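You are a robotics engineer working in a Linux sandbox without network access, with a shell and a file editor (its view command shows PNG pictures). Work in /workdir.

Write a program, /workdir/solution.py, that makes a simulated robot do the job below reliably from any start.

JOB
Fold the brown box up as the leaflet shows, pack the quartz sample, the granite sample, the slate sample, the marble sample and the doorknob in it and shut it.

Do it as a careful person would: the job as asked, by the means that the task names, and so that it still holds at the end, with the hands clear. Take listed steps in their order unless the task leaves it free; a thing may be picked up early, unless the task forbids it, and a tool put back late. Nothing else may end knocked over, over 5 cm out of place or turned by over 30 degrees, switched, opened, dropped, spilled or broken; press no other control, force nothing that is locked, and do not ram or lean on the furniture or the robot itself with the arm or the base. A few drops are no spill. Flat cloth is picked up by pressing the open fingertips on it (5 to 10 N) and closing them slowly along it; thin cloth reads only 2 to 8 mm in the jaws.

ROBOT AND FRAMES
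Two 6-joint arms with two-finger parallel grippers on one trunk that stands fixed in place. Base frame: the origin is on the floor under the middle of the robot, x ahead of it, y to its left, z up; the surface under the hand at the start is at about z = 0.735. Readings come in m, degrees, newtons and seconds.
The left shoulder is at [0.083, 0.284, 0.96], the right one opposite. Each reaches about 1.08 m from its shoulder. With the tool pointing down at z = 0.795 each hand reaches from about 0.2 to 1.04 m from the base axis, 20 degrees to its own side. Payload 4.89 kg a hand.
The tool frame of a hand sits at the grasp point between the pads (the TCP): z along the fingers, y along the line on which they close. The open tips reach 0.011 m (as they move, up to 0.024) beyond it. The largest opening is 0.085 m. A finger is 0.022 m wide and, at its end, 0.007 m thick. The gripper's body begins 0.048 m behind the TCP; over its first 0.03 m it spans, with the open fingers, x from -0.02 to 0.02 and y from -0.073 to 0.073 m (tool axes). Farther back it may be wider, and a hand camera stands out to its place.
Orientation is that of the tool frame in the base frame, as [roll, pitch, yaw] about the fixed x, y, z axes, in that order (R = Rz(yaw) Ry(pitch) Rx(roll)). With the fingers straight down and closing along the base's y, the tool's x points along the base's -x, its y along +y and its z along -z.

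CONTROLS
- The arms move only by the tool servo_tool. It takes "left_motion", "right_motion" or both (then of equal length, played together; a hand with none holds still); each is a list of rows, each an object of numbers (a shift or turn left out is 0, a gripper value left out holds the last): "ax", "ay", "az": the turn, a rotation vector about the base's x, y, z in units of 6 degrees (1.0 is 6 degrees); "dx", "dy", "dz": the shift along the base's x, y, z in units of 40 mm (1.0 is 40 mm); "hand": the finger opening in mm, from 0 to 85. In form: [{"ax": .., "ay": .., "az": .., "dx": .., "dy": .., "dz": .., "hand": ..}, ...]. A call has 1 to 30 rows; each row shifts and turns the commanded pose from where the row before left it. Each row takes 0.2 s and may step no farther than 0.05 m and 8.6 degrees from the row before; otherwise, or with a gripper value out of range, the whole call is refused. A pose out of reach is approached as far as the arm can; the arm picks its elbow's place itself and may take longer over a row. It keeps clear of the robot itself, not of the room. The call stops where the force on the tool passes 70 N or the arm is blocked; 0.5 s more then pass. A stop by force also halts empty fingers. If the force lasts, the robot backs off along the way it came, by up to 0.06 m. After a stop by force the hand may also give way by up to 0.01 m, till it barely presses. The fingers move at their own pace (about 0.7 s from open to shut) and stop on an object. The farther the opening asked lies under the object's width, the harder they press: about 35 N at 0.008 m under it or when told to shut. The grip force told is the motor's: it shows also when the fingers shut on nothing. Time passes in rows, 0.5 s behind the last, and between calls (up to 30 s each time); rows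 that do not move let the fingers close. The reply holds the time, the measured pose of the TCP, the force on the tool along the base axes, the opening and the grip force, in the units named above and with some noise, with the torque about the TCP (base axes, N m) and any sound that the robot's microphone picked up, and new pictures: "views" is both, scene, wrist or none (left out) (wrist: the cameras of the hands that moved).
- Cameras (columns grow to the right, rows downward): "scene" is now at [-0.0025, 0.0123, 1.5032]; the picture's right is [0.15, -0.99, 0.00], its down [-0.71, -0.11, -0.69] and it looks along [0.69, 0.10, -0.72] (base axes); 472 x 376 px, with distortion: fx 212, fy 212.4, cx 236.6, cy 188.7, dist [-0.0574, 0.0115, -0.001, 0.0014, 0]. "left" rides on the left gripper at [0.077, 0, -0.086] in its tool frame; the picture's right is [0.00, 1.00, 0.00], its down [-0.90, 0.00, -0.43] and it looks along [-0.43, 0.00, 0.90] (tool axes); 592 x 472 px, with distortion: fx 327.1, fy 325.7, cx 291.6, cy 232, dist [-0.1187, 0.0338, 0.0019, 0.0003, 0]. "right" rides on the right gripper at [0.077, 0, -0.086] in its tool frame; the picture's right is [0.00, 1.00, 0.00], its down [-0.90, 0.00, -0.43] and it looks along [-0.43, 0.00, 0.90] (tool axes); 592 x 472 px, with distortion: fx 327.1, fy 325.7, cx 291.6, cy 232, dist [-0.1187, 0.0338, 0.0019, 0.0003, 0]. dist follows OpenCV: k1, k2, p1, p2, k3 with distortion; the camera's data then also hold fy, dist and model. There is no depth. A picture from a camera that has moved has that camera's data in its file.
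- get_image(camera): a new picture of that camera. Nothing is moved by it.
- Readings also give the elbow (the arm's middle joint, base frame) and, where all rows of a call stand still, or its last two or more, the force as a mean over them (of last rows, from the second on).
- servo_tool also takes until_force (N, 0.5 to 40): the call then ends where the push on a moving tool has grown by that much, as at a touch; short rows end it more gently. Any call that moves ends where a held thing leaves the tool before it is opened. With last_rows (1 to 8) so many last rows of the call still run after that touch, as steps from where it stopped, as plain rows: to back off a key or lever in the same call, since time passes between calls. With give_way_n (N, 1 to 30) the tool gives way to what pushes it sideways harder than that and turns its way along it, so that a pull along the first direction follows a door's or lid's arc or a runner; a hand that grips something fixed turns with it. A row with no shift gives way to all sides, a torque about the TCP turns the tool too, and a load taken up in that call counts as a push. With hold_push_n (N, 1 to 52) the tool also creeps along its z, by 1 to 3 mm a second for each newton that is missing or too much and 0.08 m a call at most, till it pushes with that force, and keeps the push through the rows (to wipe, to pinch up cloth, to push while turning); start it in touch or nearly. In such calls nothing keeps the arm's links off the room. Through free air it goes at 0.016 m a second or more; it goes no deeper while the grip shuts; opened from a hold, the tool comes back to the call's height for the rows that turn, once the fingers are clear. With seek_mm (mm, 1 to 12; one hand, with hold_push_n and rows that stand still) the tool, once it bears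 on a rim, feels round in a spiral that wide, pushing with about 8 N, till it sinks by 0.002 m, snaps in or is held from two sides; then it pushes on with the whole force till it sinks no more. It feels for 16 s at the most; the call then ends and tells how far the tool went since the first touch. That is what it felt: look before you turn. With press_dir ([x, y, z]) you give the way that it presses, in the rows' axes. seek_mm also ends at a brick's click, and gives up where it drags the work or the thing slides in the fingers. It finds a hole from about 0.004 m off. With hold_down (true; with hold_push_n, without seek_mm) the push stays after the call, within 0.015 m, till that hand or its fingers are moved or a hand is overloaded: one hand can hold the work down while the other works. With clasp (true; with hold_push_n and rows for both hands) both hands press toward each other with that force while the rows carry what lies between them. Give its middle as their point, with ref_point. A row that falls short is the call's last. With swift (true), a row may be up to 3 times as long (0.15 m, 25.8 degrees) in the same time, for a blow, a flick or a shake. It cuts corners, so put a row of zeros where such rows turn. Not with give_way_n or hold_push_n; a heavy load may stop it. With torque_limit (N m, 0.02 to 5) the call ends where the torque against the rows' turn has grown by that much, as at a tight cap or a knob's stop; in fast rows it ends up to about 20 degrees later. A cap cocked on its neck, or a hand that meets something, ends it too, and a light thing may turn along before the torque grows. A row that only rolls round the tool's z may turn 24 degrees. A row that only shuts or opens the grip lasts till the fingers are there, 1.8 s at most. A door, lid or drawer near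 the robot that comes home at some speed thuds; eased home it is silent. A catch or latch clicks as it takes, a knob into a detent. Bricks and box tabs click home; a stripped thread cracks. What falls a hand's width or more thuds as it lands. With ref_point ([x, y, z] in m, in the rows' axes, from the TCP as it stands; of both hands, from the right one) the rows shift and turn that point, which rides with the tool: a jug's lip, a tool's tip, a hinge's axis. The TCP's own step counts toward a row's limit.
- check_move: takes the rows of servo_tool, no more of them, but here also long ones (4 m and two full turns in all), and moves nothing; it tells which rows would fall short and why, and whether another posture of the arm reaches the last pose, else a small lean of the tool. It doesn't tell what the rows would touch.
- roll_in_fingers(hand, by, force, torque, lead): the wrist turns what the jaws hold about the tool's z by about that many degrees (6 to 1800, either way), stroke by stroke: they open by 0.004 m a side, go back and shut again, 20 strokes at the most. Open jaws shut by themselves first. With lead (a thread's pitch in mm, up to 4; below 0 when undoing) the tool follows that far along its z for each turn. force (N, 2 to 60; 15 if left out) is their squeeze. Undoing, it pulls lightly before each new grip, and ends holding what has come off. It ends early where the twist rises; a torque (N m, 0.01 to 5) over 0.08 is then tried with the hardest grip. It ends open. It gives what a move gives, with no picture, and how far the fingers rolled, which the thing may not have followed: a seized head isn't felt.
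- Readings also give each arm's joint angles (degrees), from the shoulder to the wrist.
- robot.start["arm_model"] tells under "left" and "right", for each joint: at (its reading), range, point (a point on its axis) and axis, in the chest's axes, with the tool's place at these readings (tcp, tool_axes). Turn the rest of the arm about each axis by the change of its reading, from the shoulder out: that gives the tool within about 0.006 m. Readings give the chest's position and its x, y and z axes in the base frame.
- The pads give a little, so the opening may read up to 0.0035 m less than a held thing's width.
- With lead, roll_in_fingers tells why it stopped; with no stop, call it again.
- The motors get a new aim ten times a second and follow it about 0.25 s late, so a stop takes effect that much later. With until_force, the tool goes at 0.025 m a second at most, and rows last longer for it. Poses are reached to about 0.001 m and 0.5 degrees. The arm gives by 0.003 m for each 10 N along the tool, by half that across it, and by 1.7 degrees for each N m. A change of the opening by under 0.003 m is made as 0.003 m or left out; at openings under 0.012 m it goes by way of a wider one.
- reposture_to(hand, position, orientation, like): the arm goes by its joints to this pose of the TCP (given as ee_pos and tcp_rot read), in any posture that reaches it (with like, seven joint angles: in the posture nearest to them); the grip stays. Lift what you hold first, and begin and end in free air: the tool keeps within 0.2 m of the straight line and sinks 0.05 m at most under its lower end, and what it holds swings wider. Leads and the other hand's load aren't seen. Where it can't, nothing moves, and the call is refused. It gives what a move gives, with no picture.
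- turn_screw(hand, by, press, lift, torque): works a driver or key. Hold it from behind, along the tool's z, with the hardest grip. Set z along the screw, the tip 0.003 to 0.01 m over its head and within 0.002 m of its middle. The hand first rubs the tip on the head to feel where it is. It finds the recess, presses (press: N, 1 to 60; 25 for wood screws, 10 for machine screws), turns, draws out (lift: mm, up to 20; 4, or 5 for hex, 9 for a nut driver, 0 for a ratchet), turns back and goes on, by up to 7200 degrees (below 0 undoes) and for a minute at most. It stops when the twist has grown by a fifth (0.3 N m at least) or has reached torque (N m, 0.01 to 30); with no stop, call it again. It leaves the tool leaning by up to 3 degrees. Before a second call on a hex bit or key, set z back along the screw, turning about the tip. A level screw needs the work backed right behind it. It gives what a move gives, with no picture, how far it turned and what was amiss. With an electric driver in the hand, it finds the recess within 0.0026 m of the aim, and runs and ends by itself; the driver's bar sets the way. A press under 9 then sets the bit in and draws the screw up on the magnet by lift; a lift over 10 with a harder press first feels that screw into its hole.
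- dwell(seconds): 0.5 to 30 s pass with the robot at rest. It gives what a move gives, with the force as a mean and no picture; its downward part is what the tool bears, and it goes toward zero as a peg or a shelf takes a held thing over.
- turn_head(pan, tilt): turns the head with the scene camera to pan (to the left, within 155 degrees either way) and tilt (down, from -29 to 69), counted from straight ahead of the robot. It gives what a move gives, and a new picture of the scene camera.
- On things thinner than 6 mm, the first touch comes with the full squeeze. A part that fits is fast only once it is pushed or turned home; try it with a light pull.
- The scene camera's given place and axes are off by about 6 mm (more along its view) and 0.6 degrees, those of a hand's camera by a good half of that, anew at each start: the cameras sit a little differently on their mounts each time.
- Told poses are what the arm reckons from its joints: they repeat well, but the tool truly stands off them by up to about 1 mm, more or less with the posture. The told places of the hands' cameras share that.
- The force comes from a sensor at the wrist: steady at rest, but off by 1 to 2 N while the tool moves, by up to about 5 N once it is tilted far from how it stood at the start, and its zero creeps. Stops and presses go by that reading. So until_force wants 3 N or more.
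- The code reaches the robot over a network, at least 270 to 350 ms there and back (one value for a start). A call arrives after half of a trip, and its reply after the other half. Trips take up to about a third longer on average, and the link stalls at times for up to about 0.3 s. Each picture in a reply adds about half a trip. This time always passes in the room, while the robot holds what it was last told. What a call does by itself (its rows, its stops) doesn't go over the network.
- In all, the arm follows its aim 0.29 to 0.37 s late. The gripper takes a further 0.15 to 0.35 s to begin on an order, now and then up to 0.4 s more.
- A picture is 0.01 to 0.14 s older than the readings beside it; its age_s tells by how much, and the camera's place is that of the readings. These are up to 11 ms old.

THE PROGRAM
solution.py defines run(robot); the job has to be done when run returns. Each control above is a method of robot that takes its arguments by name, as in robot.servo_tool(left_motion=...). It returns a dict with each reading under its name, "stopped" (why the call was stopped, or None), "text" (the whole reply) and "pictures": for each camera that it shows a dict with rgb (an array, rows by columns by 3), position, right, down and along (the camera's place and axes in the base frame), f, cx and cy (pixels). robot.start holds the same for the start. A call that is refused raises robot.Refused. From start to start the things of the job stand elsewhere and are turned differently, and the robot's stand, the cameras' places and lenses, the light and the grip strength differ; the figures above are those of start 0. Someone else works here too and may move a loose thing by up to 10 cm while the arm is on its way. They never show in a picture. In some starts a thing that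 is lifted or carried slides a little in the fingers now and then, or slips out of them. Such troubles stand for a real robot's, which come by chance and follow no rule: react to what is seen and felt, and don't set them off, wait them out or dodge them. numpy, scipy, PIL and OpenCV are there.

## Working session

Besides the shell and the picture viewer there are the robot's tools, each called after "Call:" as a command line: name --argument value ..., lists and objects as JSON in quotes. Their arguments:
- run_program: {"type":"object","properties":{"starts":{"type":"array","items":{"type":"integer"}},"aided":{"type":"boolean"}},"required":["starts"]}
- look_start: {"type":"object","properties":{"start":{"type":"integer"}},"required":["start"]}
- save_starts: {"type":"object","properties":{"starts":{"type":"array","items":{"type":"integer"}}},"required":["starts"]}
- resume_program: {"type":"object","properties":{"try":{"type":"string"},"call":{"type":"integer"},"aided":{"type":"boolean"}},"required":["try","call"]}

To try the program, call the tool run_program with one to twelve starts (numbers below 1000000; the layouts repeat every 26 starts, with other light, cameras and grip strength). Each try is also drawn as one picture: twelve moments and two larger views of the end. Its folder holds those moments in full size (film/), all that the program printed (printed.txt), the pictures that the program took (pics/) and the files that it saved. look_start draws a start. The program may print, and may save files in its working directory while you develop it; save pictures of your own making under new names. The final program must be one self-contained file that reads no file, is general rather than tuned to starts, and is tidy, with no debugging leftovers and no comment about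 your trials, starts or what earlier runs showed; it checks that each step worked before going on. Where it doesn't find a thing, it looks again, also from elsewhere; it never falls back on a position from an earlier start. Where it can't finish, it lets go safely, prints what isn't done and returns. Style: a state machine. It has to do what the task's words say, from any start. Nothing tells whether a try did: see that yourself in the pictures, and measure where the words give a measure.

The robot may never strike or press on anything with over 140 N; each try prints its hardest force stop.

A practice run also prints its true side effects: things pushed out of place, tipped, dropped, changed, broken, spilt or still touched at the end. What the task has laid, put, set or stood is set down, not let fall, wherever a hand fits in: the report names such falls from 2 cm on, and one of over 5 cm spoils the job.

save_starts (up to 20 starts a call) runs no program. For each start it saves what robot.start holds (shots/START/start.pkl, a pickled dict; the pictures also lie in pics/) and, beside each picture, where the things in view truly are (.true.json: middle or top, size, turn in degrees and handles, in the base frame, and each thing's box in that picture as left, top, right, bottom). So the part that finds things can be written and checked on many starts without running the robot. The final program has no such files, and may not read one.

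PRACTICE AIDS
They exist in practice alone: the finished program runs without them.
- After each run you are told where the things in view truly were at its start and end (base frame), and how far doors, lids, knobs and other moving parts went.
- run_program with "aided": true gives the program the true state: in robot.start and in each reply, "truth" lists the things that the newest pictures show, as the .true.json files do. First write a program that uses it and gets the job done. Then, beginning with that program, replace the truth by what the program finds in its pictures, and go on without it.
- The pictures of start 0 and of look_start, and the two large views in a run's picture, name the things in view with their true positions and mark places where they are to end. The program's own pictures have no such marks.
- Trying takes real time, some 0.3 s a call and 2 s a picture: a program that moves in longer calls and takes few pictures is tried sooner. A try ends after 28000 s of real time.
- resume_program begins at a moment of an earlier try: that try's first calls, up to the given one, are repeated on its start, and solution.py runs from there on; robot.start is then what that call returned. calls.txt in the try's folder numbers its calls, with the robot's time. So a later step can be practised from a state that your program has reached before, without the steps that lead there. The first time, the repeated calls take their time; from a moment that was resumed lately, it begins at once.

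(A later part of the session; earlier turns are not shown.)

View /workdir/dev/t.png

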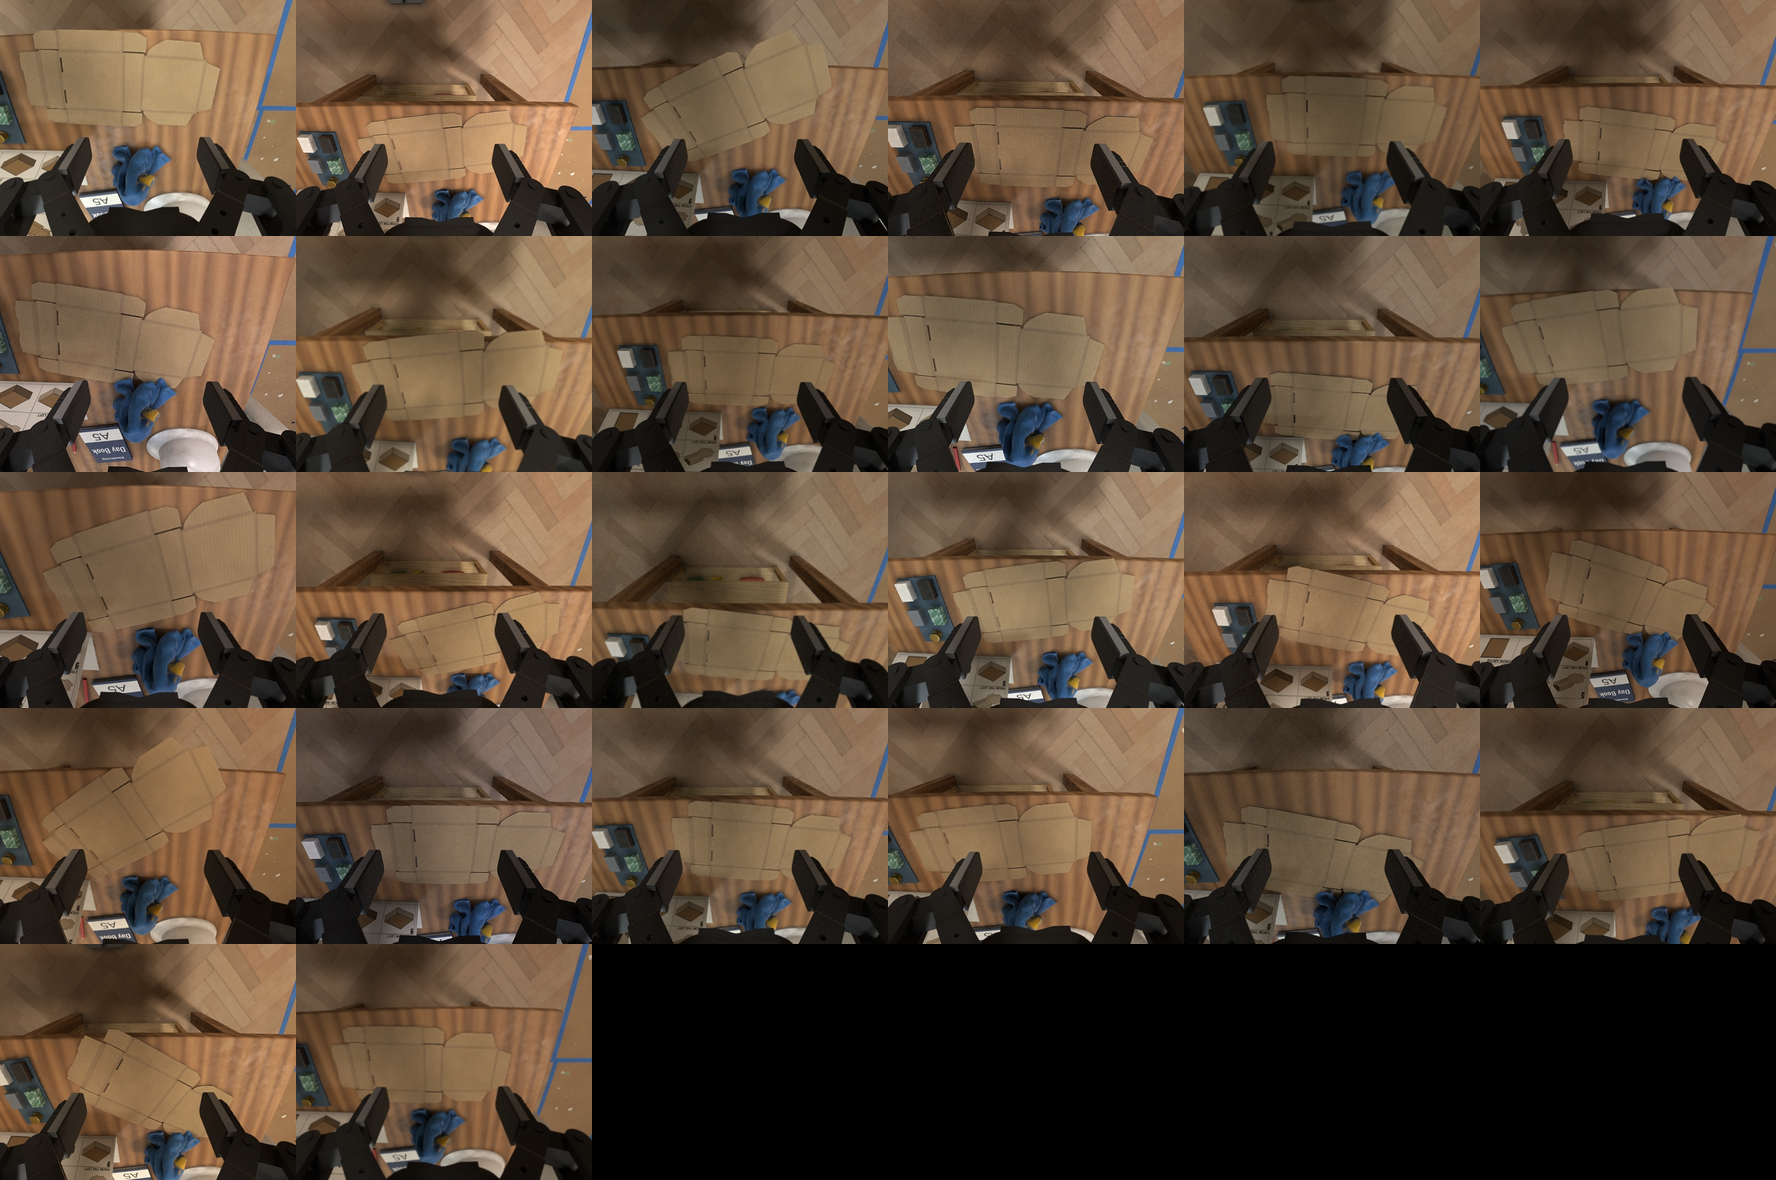

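```bash
cd /workdir; ls; ls dev runs; cat dev/lib.py
```

```text
dev
pics
runs
shots
solution.py
start0
dev:
geo.py
kin.py
lib.py
lib0.py
lib_exp_final.py
m_left0.png
m_left1.png
m_left2.png
m_right0.png
m_right1.png
m_right2.png
m_scene0.png
m_scene1.png
m_scene2.png
mk.sh
summ.py
t.png
vis.py

runs:
002_start1
004_start0
005_start0
006_start0
007_start0
008_start0
009_start0
010_start0
011_start0
012_start0
013_start0
014_start0
015_start0
016_start0
017_start0
018_start0
019_start0
020_start0
021_start0
022_start0
023_start0
024_start0
025_start0
026_start0
import numpy as np, time, json, pickle
from scipy.spatial.transform import Rotation as Rot
from PIL import Image
np.set_printoptions(suppress=True,precision=1,linewidth=200)
HANDS=('left','right')
def Rm(rpy): return Rot.from_euler('xyz',rpy,degrees=True).as_matrix()
def rot(ax,deg):
    ax=np.array(ax,float); return Rot.from_rotvec(ax/np.linalg.norm(ax)*np.radians(deg)).as_matrix()
X,Y,Z=np.eye(3)
def frame(z,y):
    z=np.array(z,float); z/=np.linalg.norm(z); y=np.array(y,float); y-=z*(y@z); y/=np.linalg.norm(y)
    return np.column_stack([np.cross(y,z),y,z])
DOWN=frame([0,0,-1],[0,1,0])
def tiplen(w): return 11+np.sqrt(57.5**2-(37-(85-w)/2)**2)-44
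SHORT={'left side':'Ls','right side':'Rs','left front ear':'Lfe','right front ear':'Rfe','front wall':'F','wall top':'T','inner wall':'I','left back ear':'Lbe','right back ear':'Rbe','back wall':'B','lid':'lid','left lid wing':'Lw','right lid wing':'Rw','lid flap':'fl'}
class B:
    """box-frame mm helper; poses are (tip point, R) in box frame, z=0 table"""
    def __init__(s,robot):
        s.r=robot; s.last=robot.start; s.n=0; s.show='Ls Rs Lfe Rfe F T I'.split()
        s.cmd={h:s.meas(h) for h in HANDS}
        s.w={h:min(85,s.last[h+'_opening']*1000) for h in HANDS}
        s.T={}; s.upd(); s.setbox()
    def meas(s,h): return (np.array(s.last[h+'_ee_pos'])*1000,Rm(s.last[h+'_tcp_rot']))
    def upd(s):
        s.new={t['name']:t for t in s.last.get('truth',[])}; s.T.update(s.new)
    def setbox(s):
        t=s.T['brown box']; c=np.array(t['centre'])*1000; ys=[]
        for k in ['back wall','front wall']:
            if 'brown box '+k in s.new:
                d=np.array(s.new['brown box '+k]['pivot'])*1000-c
                if k[0]=='f': d=-d
                ys.append(np.degrees(np.arctan2(-d[0],d[1])))
        for k in ['left side','right side']:
            if 'brown box '+k in s.new:
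                d=np.array(s.new['brown box '+k]['pivot'])*1000-c
                if k[0]=='l': d=-d
                ys.append(np.degrees(np.arctan2(d[1],d[0])))
        s.yaw=np.mean(ys+[t['yaw']]); s.O=np.array([c[0],c[1],735.]); s.Q=rot(Z,s.yaw)
        print('box',s.O,round(s.yaw,1))
    def ang(s):
        t=s.T['brown box']
        d=np.round((np.array(t['centre'])*1000-s.O)@s.Q).astype(int)
        return ' '.join(f"{v}={s.new['brown box '+k]['now']:.0f}" if 'brown box '+k in s.new else v+'?' for k,v in SHORT.items() if v in s.show)+f" b{d}"
    def tcp(s,p,R,w):
        Rw=s.Q@R; return s.O+s.Q@np.array(p,float)-Rw[:,2]*tiplen(w),Rw
    def tip(s,h,cmd=False):
        p,R=s.cmd[h] if cmd else s.meas(h)
        w=s.w[h] if cmd else s.last[h+'_opening']*1000
        return (p+R[:,2]*tiplen(min(w,85))-s.O)@s.Q, s.Q.T@R
    def rows(s,h,path,step,astep):
        out=[]; p0,R0=s.cmd[h]; w0=s.w[h]
        for wp in path:
            p,R=wp[0],wp[1]; w=wp[2] if len(wp)>2 else w0
            p,R=s.tcp(p,R,w)
            rv=Rot.from_matrix(R@R0.T).as_rotvec(degrees=True)
            out.append((p-p0,rv,w,w!=w0,int(max(1,np.ceil(np.linalg.norm(p-p0)/step),np.ceil(np.linalg.norm(rv)/astep)))))
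            p0,R0,w0=p,R,w
        return out,(p0,R0),w0
    def move(s,left=None,right=None,step=35,astep=8,views=None,tag='',still=0,soft=False,**k):
        P={h:p for h,p in (('left',left),('right',right)) if p is not None}
        seg={h:s.rows(h,p,step,astep) for h,p in P.items()}
        n=[max(seg[h][0][i][4] for h in P) for i in range(len(next(iter(P.values()))))]
        M={}
        for h in P:
            M[h]=[]
            for (d,rv,w,ch,_),m in zip(seg[h][0],n):
                d=d/m/40; a=rv/m/6
                for j in range(m):
                    row=dict(dx=d[0],dy=d[1],dz=d[2],ax=a[0],ay=a[1],az=a[2])
                    if ch and j==0: row['hand']=float(w)
                    M[h].append(row)
            M[h]+=[dict(dx=0.)]*still
        N=sum(n)+still
        for i in range(0,N,30):
            kw={h+'_motion':M[h][i:i+30] for h in P}; kw.update(k)
            if views and i+30>=N: kw['views']=views
            s.last=s.r.servo_tool(**kw); s.n+=1
            if s.last['stopped']: break
        st=s.last['stopped']
        if st and 'held thing' in st:
            import re; print('LEFT',s.n,st[:20],[s.last[h+'_opening'] for h in P])
            m=re.search(r'row (\d+)',st); row=i+(int(m.group(1)) if m else 1)
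            j=min(int(np.searchsorted(np.cumsum(n),row)),len(n)-1)
            for h in P: s.cmd[h]=s.meas(h); s.w[h]=-1 if len(P[h][j])>2 else s.w[h]
            return s.move(**{h:P[h][j:] for h in P},step=step,astep=astep,views=views,tag=tag,still=still,**k)
        for h in P:
            s.cmd[h]=seg[h][1]; s.w[h]=seg[h][2]
            if s.last['stopped'] or 'hold_push_n' in k or 'give_way_n' in k: s.cmd[h]=s.meas(h)
        s.upd(); s.rep(tag,P)
        for h in P:
            if np.linalg.norm(s.cmd[h][0]-s.meas(h)[0])>25 or (st and not soft):
                print('SHORT',h,s.cmd[h][0]-s.meas(h)[0],s.last[h+'_joint angles'],st,[l[:200] for l in s.last['text'].split('\n') if not l.startswith(('left_','right_','truth','chest','head','clock'))]); raise SystemExit
        return s.last
    def rep(s,tag,P=HANDS):
        extra=[l for l in s.last['text'].split('\n') if not any(l.startswith(x) for x in ('clock','left_','right_','chest','head','left joints','right joints','truth','pictures'))]
        if tag not in ("","hover","lift"): print(f'#{s.n} {tag}',*[f"{h[0].upper()}{s.tip(h)[0]} f{np.array(s.last[h+'_ft_force'])@s.Q} w{s.last[h+'_opening']*1000:.1f}" for h in P],'|',s.ang(),*[e[:70] for e in extra])
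    def pic(s,c):
        s.last=s.r.get_image(camera=c); s.n+=1; s.upd(); print(f'#{s.n} pic',c,s.ang())
def S(a): return np.sin(np.radians(a))
def C(a): return np.cos(np.radians(a))
def press(b,h,n=20,rows=6):
    b.last=b.r.servo_tool(**{h+'_motion':[dict(dx=0.)]*rows},hold_push_n=n,hold_down=True,press_dir=[0,0,-1]); b.n+=1
    b.cmd[h]=b.meas(h); b.upd(); b.rep('press',[h])
def fing(p,R,w,s):
    """pose whose finger on tool side s (+-1 along tool y) has its sharp tip at p"""
    return (np.array(p,float)-R[:,1]*s*w/2,R,w)
def resync(b,h):
    b.cmd[h]=b.meas(h)
def lift(b,h,dz=25):
    p,R=b.tip(h); resync(b,h); b.move(**{h:[(p+[0,0,dz],R)]},tag='lift'); resync(b,h)
def hold(b,h,p,R,n=25,z=75):
    b.move(**{h:[([p[0],p[1],z],R,0),([p[0],p[1],8],R,0)]}); press(b,h,n)
def dwell(b,t,P=()):
    b.last=b.r.dwell(seconds=t); b.n+=1; b.upd(); b.rep('dwell',P)

def foldflap(b,h,H,out,L,al,ydir,top,wait,w=40,w2=24,pre=6.5,first=36,d=12,al0=7,ramp=0):
    """H hinge point (u,v), out outward unit; finger on the outer side scoops"""
    H=np.array([H[0],H[1],0.]); out=np.array(out,float)
    R=frame(-Z*C(al0)-out*S(al0),out*ydir); s=ydir
    F=lambda r,z: fing(H+out*r+Z*z,R,w,s)
    mv=lambda p,**k: b.move(**{h:p},**k)
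    def at(a):
        if a<90-al:
            l=L-(0 if first else np.interp(a,[0,20,50],[pre,pre,0]))
            return F(l*C(a)+1.5*S(a)-d*S(al),1.5+l*S(a)-1.5*C(a)-d*C(al))
        return F((L-d)*C(a)+1.5*S(a),1.5+(L-d)*S(a)-1.5*C(a))
    if first:
        mv([F(L+7,70),F(L+7,4)],tag='hover')
        mv([F(L+5,-0.7),F(L-pre,-0.7)],step=3.5,still=3,tag='preload')
        mv([F((L-pre-ramp*a/first)*C(a)+1.5*S(a),0.3+(L-pre-ramp*a/first)*S(a)-1*C(a)) for a in np.linspace(0,first,7)[1:]],step=5,still=2,tag='first')
        mv([F(L+6,L*S(first))],step=15); R=frame(-Z*C(al)-out*S(al),out*ydir); w=w2
        mv([F(L+7,L*S(first)+8)],still=4)
        mv([F(L+6,5)],step=15)
        a0=np.degrees(np.arcsin((d*C(al)+4)/L))
    else:
        R=frame(-Z*C(al)-out*S(al),out*ydir); a0=0
        mv([F(L+7,70),F(L+7,-d*C(al))],tag='hover')
    mv([at(a) for a in np.linspace(a0,top,17)],step=10,still=2,tag='over')
    if wait: dwell(b,wait)
    mv([at(a) for a in np.linspace(top,min(top-65,70),6)]+[F(L,L+25)],step=20,tag='off')
PTS=np.array([[x,sy*hw,-z] for x in (-11,11) for sy in (-1,1) for z in np.arange(0,50,1.) for hw in [np.interp(z,[0,25,60],[6.5,7.5,28])]])
def pusher(H,e,a,n,r,s,R,emax,amin,amax):
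    q=PTS@R.T; ce=r+q@e; ca=s+q@a
    ok=(ce>0)&(ce<emax)&(ca>amin)&(ca<amax)
    return (H+r*e+s*a-(1.5+(q@n)[ok].max())*n,R,0)
def foldear(b,h,su,sv,R,top,sig=90,r=38,s=24,wait=0,t0=-45):
    a=np.array([su*C(sig),0,S(sig)]); m=np.array([-su*S(sig),0,C(sig)]); H=np.array([su*76.5,sv*78.3,1.5])
    at=lambda t: pusher(H,sv*Y*C(t)+m*S(t),a,-sv*Y*S(t)+m*C(t),r,s,R,57,3,46)
    p=at(t0)[0]
    b.move(**{h:[([p[0],p[1],85],R,0),at(t0)]},tag='hover')
    b.move(**{h:[at(t) for t in np.linspace(t0,top,17)[1:]]},step=12,still=2+int(wait*5),tag='ear')
    p=at(60)[0]
    b.move(**{h:[at(t) for t in np.linspace(top,60,6)[1:]]+[([p[0],p[1],85],R,0)]},step=20,tag='off')
def nearside(b,h,top=128,wait=4,v=-30,uh=-76.5,r=36,yaw=0):
    H=np.array([uh,v,1.5])
    def at(t):
        R=rot(X,yaw)@rot(Y,-np.interp(t,[90,160],[50,20]))@DOWN
        return (H+r*np.array([-C(t),0,S(t)])-1.5*np.array([S(t),0,C(t)])+11*R[:,0],R,0)
    lo,R,_=at(-22)
    b.move(**{h:[(lo+[-22,0,90],R,0),(lo+[-22,0,0],R,0)]},tag='hover')
    b.move(**{h:[at(t) for t in np.linspace(-22,top,17)]},step=12,still=2,tag='near')
    if wait: dwell(b,wait)
    b.move(**{h:[at(t) for t in np.linspace(top,75,5)[1:]]+[(at(75)[0]+[-10,0,50],R,0)]},step=20,tag='off')
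def nudge(b,h,su,R,v=-50,top=97):
    at=lambda t: pusher(np.array([su*76.5,v,1.5]),np.array([su*C(t),0,S(t)]),Y,np.array([-su*S(t),0,C(t)]),36,0,R,48,-40,40)
    p=at(65)[0]
    b.move(**{h:[([p[0],p[1],85],R,0),at(65)]},tag='hover')
    b.move(**{h:[at(80),at(top)]},step=6,still=3,tag='nudge')
    b.move(**{h:[at(70),([p[0],p[1],85],R,0)]},step=15,tag='off')
def edgelift(b,h,sv,top,r=85,u=-60,wait=0):
    R=rot(Y,-50)@DOWN; H=np.array([u,sv*81.6,1.5])
    def at(t):
        n=np.array([0,-sv*S(t),C(t)])
        return (H+r*np.array([0,sv*C(t),S(t)])-(1.5+7*S(max(t,0)))*n+11*R[:,0],R,0)
    lo=at(-11)[0]
    b.move(**{h:[(lo+[-35,0,100],R,0),(lo+[-35,0,0],R,0)]},tag='hover')
    b.move(**{h:[at(t) for t in np.linspace(-11,top,12)]},step=16,still=2,tag='edge')
    if wait: dwell(b,wait)
    b.move(**{h:[at(t) for t in np.linspace(top,top*.4,5)[1:]]+[(at(top*.4)[0]+[-35,0,0],R,0),(at(top*.4)[0]+[-35,0,50],R,0)]},step=20,tag='off')
def roll(b,u=-15):
    def up(f,t,l,w=46,r=33):
        R=rot(X,l)@DOWN; a=f+t
        n=np.array([0,S(a),C(a)])
        P=np.array([u,-81.6-48.2*C(f)-r*C(a),1.5+48.2*S(f)+r*S(a)])-n*(1.5+max(0,7*S(a+l)))
        return fing(P,R,w,1)
    def lo(l,h,w): return fing([u,-83.1,h],rot(X,l)@DOWN,w,-1)
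    p=up(30,8,28)
    b.move(right=[(p[0]+[0,-25,80],p[1],46),(p[0]+[0,-25,0],p[1],46),up(36,10,30)],tag='hover')
    b.move(right=[up(55,12,40),up(72,18,50),up(85,28,55),lo(55,36,46)],step=12,still=2,tag='A')
    if b.new.get('brown box front wall',dict(now=90))['now']<40: return
    for tag,p in (('B',lo(45,30,46)),('C',lo(35,25,46)),('D',lo(22,22,46)),('E',lo(10,22,36)),('F',lo(0,22,26))):
        b.move(right=[p],step=6,astep=4,still=2,tag=tag)
        if b.last['right_ft_force'][2]>30: return
    b.move(right=[([u,-78.2,22],DOWN,0)],step=2,still=6,tag='H',views='wrist')
    b.move(right=[([u,-78.2,22],DOWN,40)],still=5,tag='open')
    b.move(right=[([u,-78.2,130],DOWN,40)],still=5,tag='up',views='wrist')
def drag(b,h,x,y,yaw):
    p=np.array([0,50,0.])
    b.move(**{h:[(p+[0,0,60],DOWN,85),(p+[0,0,6],DOWN,85)]},tag='hover')
    Q=rot(Z,yaw); d=(np.array([x,y,735.])+Q@p)-(b.O+b.Q@p); n=int(max(np.linalg.norm(d)/6,abs(yaw-b.yaw)/2))+1
    rows=[dict(dx=0.)]*6+[dict(dx=d[0]/n/40,dy=d[1]/n/40,az=(yaw-b.yaw)/n/6)]*n+[dict(dx=0.)]*2
    b.last=b.r.servo_tool(**{h+'_motion':rows},hold_push_n=10); b.n+=1; b.upd(); resync(b,h); lift(b,h,40); b.rep('drag',[h]); b.setbox()
Rr=rot(X,40)@DOWN; Rl=rot(X,-35)@DOWN; RS=rot(Y,-15)@rot(X,30)@DOWN

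LS=rot(X,-30)@DOWN
def lidpose(f,t,l,u,Lr=153.1,d=15):
    R=rot(X,-l)@DOWN; a=f+t; e=np.array([0,C(a),S(a)]); n=np.array([0,-S(a),C(a)])
    E=np.array([u,81.6+48.1*C(f),1.5+48.1*S(f)])+Lr*e-1.5*n
    p=E+R[:,2]*d if a<90-l else E-d*e
    return (p+R[:,1]*7*np.clip((180-a-l)/15,-1,1),R,0)
def raiselid(b,u,Lr,top):
    p,R,_=lidpose(-2,0,50,u,Lr)
    b.move(left=[(p+[0,30,90],R,0),(p+[0,25,0],R,0)],tag='hover')
    b.move(left=[lidpose(f,0,50,u,Lr) for f in np.linspace(-2,top,13)],step=18,still=2,tag='raise')
def touchdown(b,h,p,R,w):
    b.move(**{h:[(p,R,w)]},step=3,until_force=4,soft=True); resync(b,h); return b.tip(h)[0]
def pack(b,name,u,v,yaw,lean,wd,v2=None):
    t=b.T[name]; c=(np.array(t['centre'])*1000-b.O)@b.Q; h='right'
    R=rot(Z,(t['yaw']+90-b.yaw) if wd>33 else 0)@rot(Y,-lean)@DOWN; zb=t['foot_top_z'][0]*1000-735
    c=np.array([c[0],c[1],zb+6])+np.array([R[0,2],R[1,2],0])*7
    b.move(right=[([c[0],c[1],85],R,wd+18),(c+[0,0,25],R,wd+18)]); b.move(right=[(c,R,wd+18)],step=10,still=1)
    b.last=b.r.servo_tool(right_motion=[dict(hand=wd-10.)]); b.w[h]=wd-10; w=b.w[h]; b.upd()
    if wd<33: b.rep('grip',[h]); print(b.last['right_gripper_force'],b.T[name]['centre'])
    R2=rot(Z,yaw)@rot(Y,-lean)@DOWN; g=np.array([u,v,0])+np.array([R2[0,2],R2[1,2],0])*7
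    b.move(right=[([c[0],c[1],72],R),(g+[0,0,72],R2),(g+[0,0,22],R2)],step=20,tag='carry' if wd<33 else '')
    p=touchdown(b,h,g+[0,0,3],R2,w)
    b.move(right=[(p,R2,wd+8)],still=4)
    if v2:
        p[2]=17; b.move(right=[(p,R2,wd+8)],still=1); b.last=b.r.servo_tool(right_motion=[dict(hand=wd-10.)]); b.w[h]=w
        q=np.array([p[0],v2,20]); b.move(right=[(p+[0,0,3],R2),(q,R2)],step=6)
        p=touchdown(b,h,q-[0,0,8],R2,w); b.move(right=[(p,R2,wd+6)],still=4)
    b.move(right=[([p[0],p[1],85],R2)],step=20)

def two(t,w=70,r=56,u=0,back=0):
    P=np.array([81.6-r*S(t)+1.5*C(t),49.7+r*C(t)+1.5*S(t)]); dv=83.1-P[0]
    l=np.degrees(np.arccos(dv/w))
    return fing([u,P[0]+back*S(l),P[1]+back*C(l)],rot(X,-l)@DOWN,w,-1)
def shut(b):
    p,R,_=lidpose(12,0,50,0)
    b.move(left=[(p+[0,40,90],R,0),(p+[0,30,0],R,0)],tag='hover')
    b.move(left=[lidpose(f,0,50,0) for f in np.linspace(12,90,9)]+[lidpose(90,t,50,0) for t in (10,20,30,40,50,60,68)],step=18,still=2,tag='stage1')
    b.move(left=[lidpose(90,t,50,0) for t in (55,40,25,10)]+[two(40,back=90)],step=25,still=2,tag='free')
    RG=rot(X,15)@DOWN; G=lambda v,z: fing([0,v,z],RG,14,1)[:2]+(0,)
    b.move(left=[two(40,back=30),two(40),two(53),two(66)],right=[G(-135,110),G(-125,85),G(-125,85),G(-110,80)],step=10,still=2,tag='two')
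    b.move(right=[G(-88,79),G(-75,69),G(-60,62)],step=5,still=2,tag='push')
    b.move(left=[two(74)],right=[G(-61,58)],step=4,astep=2,still=2,tag='74')
    b.move(left=[two(80,r=58)],right=[G(-66,57)],step=4,astep=2,still=2,tag='80')
    b.move(right=[G(-95,62),G(-110,100)],step=10,tag='out')
    b.move(left=[two(91,r=62)],step=4,astep=2,still=2,tag='91')
    b.move(left=[two(91,r=62,back=80)],step=10,still=2,tag='free')
    RP=rot(X,20)@DOWN
    b.move(right=[([0,-55,100],RP,0),([0,-55,60],RP,0)]); b.move(right=[([0,-55,50],RP,0)],step=3,still=2,tag='home')
    b.move(right=[([0,-55,100],RP,0)],step=10,tag='off'); dwell(b,10)
```

```bash
cd /workdir; cat dev/vis.py; cat dev/kin.py
```

```text
import json,pickle,numpy as np,cv2
from PIL import Image
def proj(cam,P):
    P=np.asarray(P,float); d=P-np.asarray(cam['position'])
    z=d@np.asarray(cam['along']); z=np.where(z>1e-3,z,np.nan)
    x=d@np.asarray(cam['right'])/z; y=d@np.asarray(cam['down'])/z
    k1,k2,p1,p2,k3=cam['dist']; r2=x*x+y*y; g=1+r2*(k1+r2*(k2+r2*k3))
    xd=x*g+2*p1*x*y+p2*(r2+2*x*x); yd=y*g+p1*(r2+2*y*y)+2*p2*x*y
    return np.stack([cam['cx']+cam['f']*xd,cam['cy']+cam['fy']*yd],-1)
def load(f):
    cam=json.load(open(f[:-4]+'.json')); cam['rgb']=np.array(Image.open(f).convert('RGB')); return cam
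def rect(cam,c,yaw,ur,vr,res,z):
    # rows: u, cols: v
    u=np.arange(ur[0],ur[1],res); v=np.arange(vr[0],vr[1],res)
    U,V=np.meshgrid(u,v,indexing='ij'); co,si=np.cos(yaw),np.sin(yaw)
    P=np.stack([c[0]+co*U-si*V,c[1]+si*U+co*V,np.full_like(U,z)],-1)
    m=np.nan_to_num(proj(cam,P),nan=-9).astype(np.float32)
    return cv2.remap(cam['rgb'],m[...,0],m[...,1],cv2.INTER_CUBIC)
def truth(s):
    T={}
    for c in ['scene','right','left']:
        for t in json.load(open(f'/workdir/shots/{s}/pics/000_{c}.true.json'))['things']: T[t['name']]=t
    return T
def boxpose(T):
    c=np.array(T['brown box']['centre']); ys=[]
    for k in ['lid flap','lid','inner wall','back wall','front wall','wall top']:
        if 'brown box '+k in T:
            d=np.array(T['brown box '+k]['centre'])-c
            if d[1]<0: d=-d
            ys.append((np.arctan2(-d[0],d[1]),np.hypot(d[0],d[1])**2))
    return c,sum(a*w for a,w in ys)/sum(w for a,w in ys)
import pickle,numpy as np
from scipy.spatial.transform import Rotation as Rot
from scipy.optimize import least_squares
AM=pickle.load(open('/workdir/shots/0/start.pkl','rb'))['arm_model']
IDX=[0,1,3,4,5,6]
def fk(h,q):
    m=AM[h]; R=np.eye(3); t=np.zeros(3); pts=[]
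    for k,i in enumerate(IDX):
        p=np.array(m['point'][i]); a=np.array(m['axis'][i]); a=a/np.linalg.norm(a)
        pts.append(R@p+t+[0,0,.96])
        Q=Rot.from_rotvec(a*np.radians(q[k]-m['at'][i])).as_matrix()
        t=t+R@(p-Q@p); R=R@Q
    return R@np.array(m['tcp'])+t+[0,0,.96],R@np.array(m['tool_axes']).T,np.array(pts)
def ik(h,p,R,q0=None):
    m=AM[h]; lo=np.array([m['range'][i][0] for i in IDX]); hi=np.array([m['range'][i][1] for i in IDX])
    if q0 is None: q0=np.array([m['at'][i] for i in IDX])
    def f(q):
        a,B,_=fk(h,q); return np.r_[(a-p)*1000,Rot.from_matrix(B@R.T).as_rotvec()*200]
    s=least_squares(f,np.clip(q0,lo+.01,hi-.01),bounds=(lo,hi),max_nfev=60)
    return s.x,np.linalg.norm(s.fun)
```

```bash
cd /workdir; ls runs/026_start0 runs/026_start0/pics | head -40; sed -n '/^def run/,$p' solution.py; for r in 020 021 022 023 024 025 026; do echo == $r; ls runs/${r}_start0 | tr '\n' ' '; done
```

```text
runs/026_start0:
calls.txt
film
film.png
pics
printed.txt
solution.py

runs/026_start0/pics:
149_right.json
149_right.png
149_scene.json
149_scene.png
193_right.json
193_right.png
202_right.json
202_right.png
202_scene.json
202_scene.png
def run(robot):
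    b=B(robot); b.show='B lid Lw Rw fl'.split()
    b.O=np.array([600.,139,735]); b.yaw=-0.8; b.Q=rot(Z,-.8); q=b.rep; b.rep=lambda *a: None
    b.move(left=[([60,330,100],DOWN,40)])
    foldflap(b,'left',[0,282.8],Y,38.7,12,1,133,0,d=10,first=40,pre=5.5)
    b.rep=q; b.rep('flap',[])
    b.move(left=[([0,370,120],DOWN,0)])
    p,R=b.tip('right'); resync(b,'right')
    b.move(right=[(p+[0,-10,50],R,0),(p+[0,-60,130],R,0),([0,0,130],R,0)])
    b.move(right=[([60,-150,200],DOWN,54)],views='both'); b.setbox()
    pack(b,'quartz sample',-31,-19,0,10,36,-36); pack(b,'granite sample',31,-19,0,10,36,-36)
    pack(b,'slate sample',-31,16,0,10,36); pack(b,'marble sample',31,16,0,10,36)
    b.move(right=[([200,-190,150],rot(Y,-18)@DOWN,54)],views='wrist')
    pack(b,'doorknob',0,57,90,18,32)
    b.move(right=[([0,-200,120],rot(X,30)@DOWN,0)],views='both'); b.setbox()
    shut(b)
== 020
calls.txt film film.png pics printed.txt solution.py == 021
calls.txt film film.png pics printed.txt solution.py == 022
calls.txt film film.png pics printed.txt solution.py == 023
calls.txt film film.png pics printed.txt solution.py == 024
calls.txt film film.png pics printed.txt solution.py == 025
calls.txt film film.png pics printed.txt solution.py == 026
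calls.txt film film.png pics printed.txt solution.py 
```

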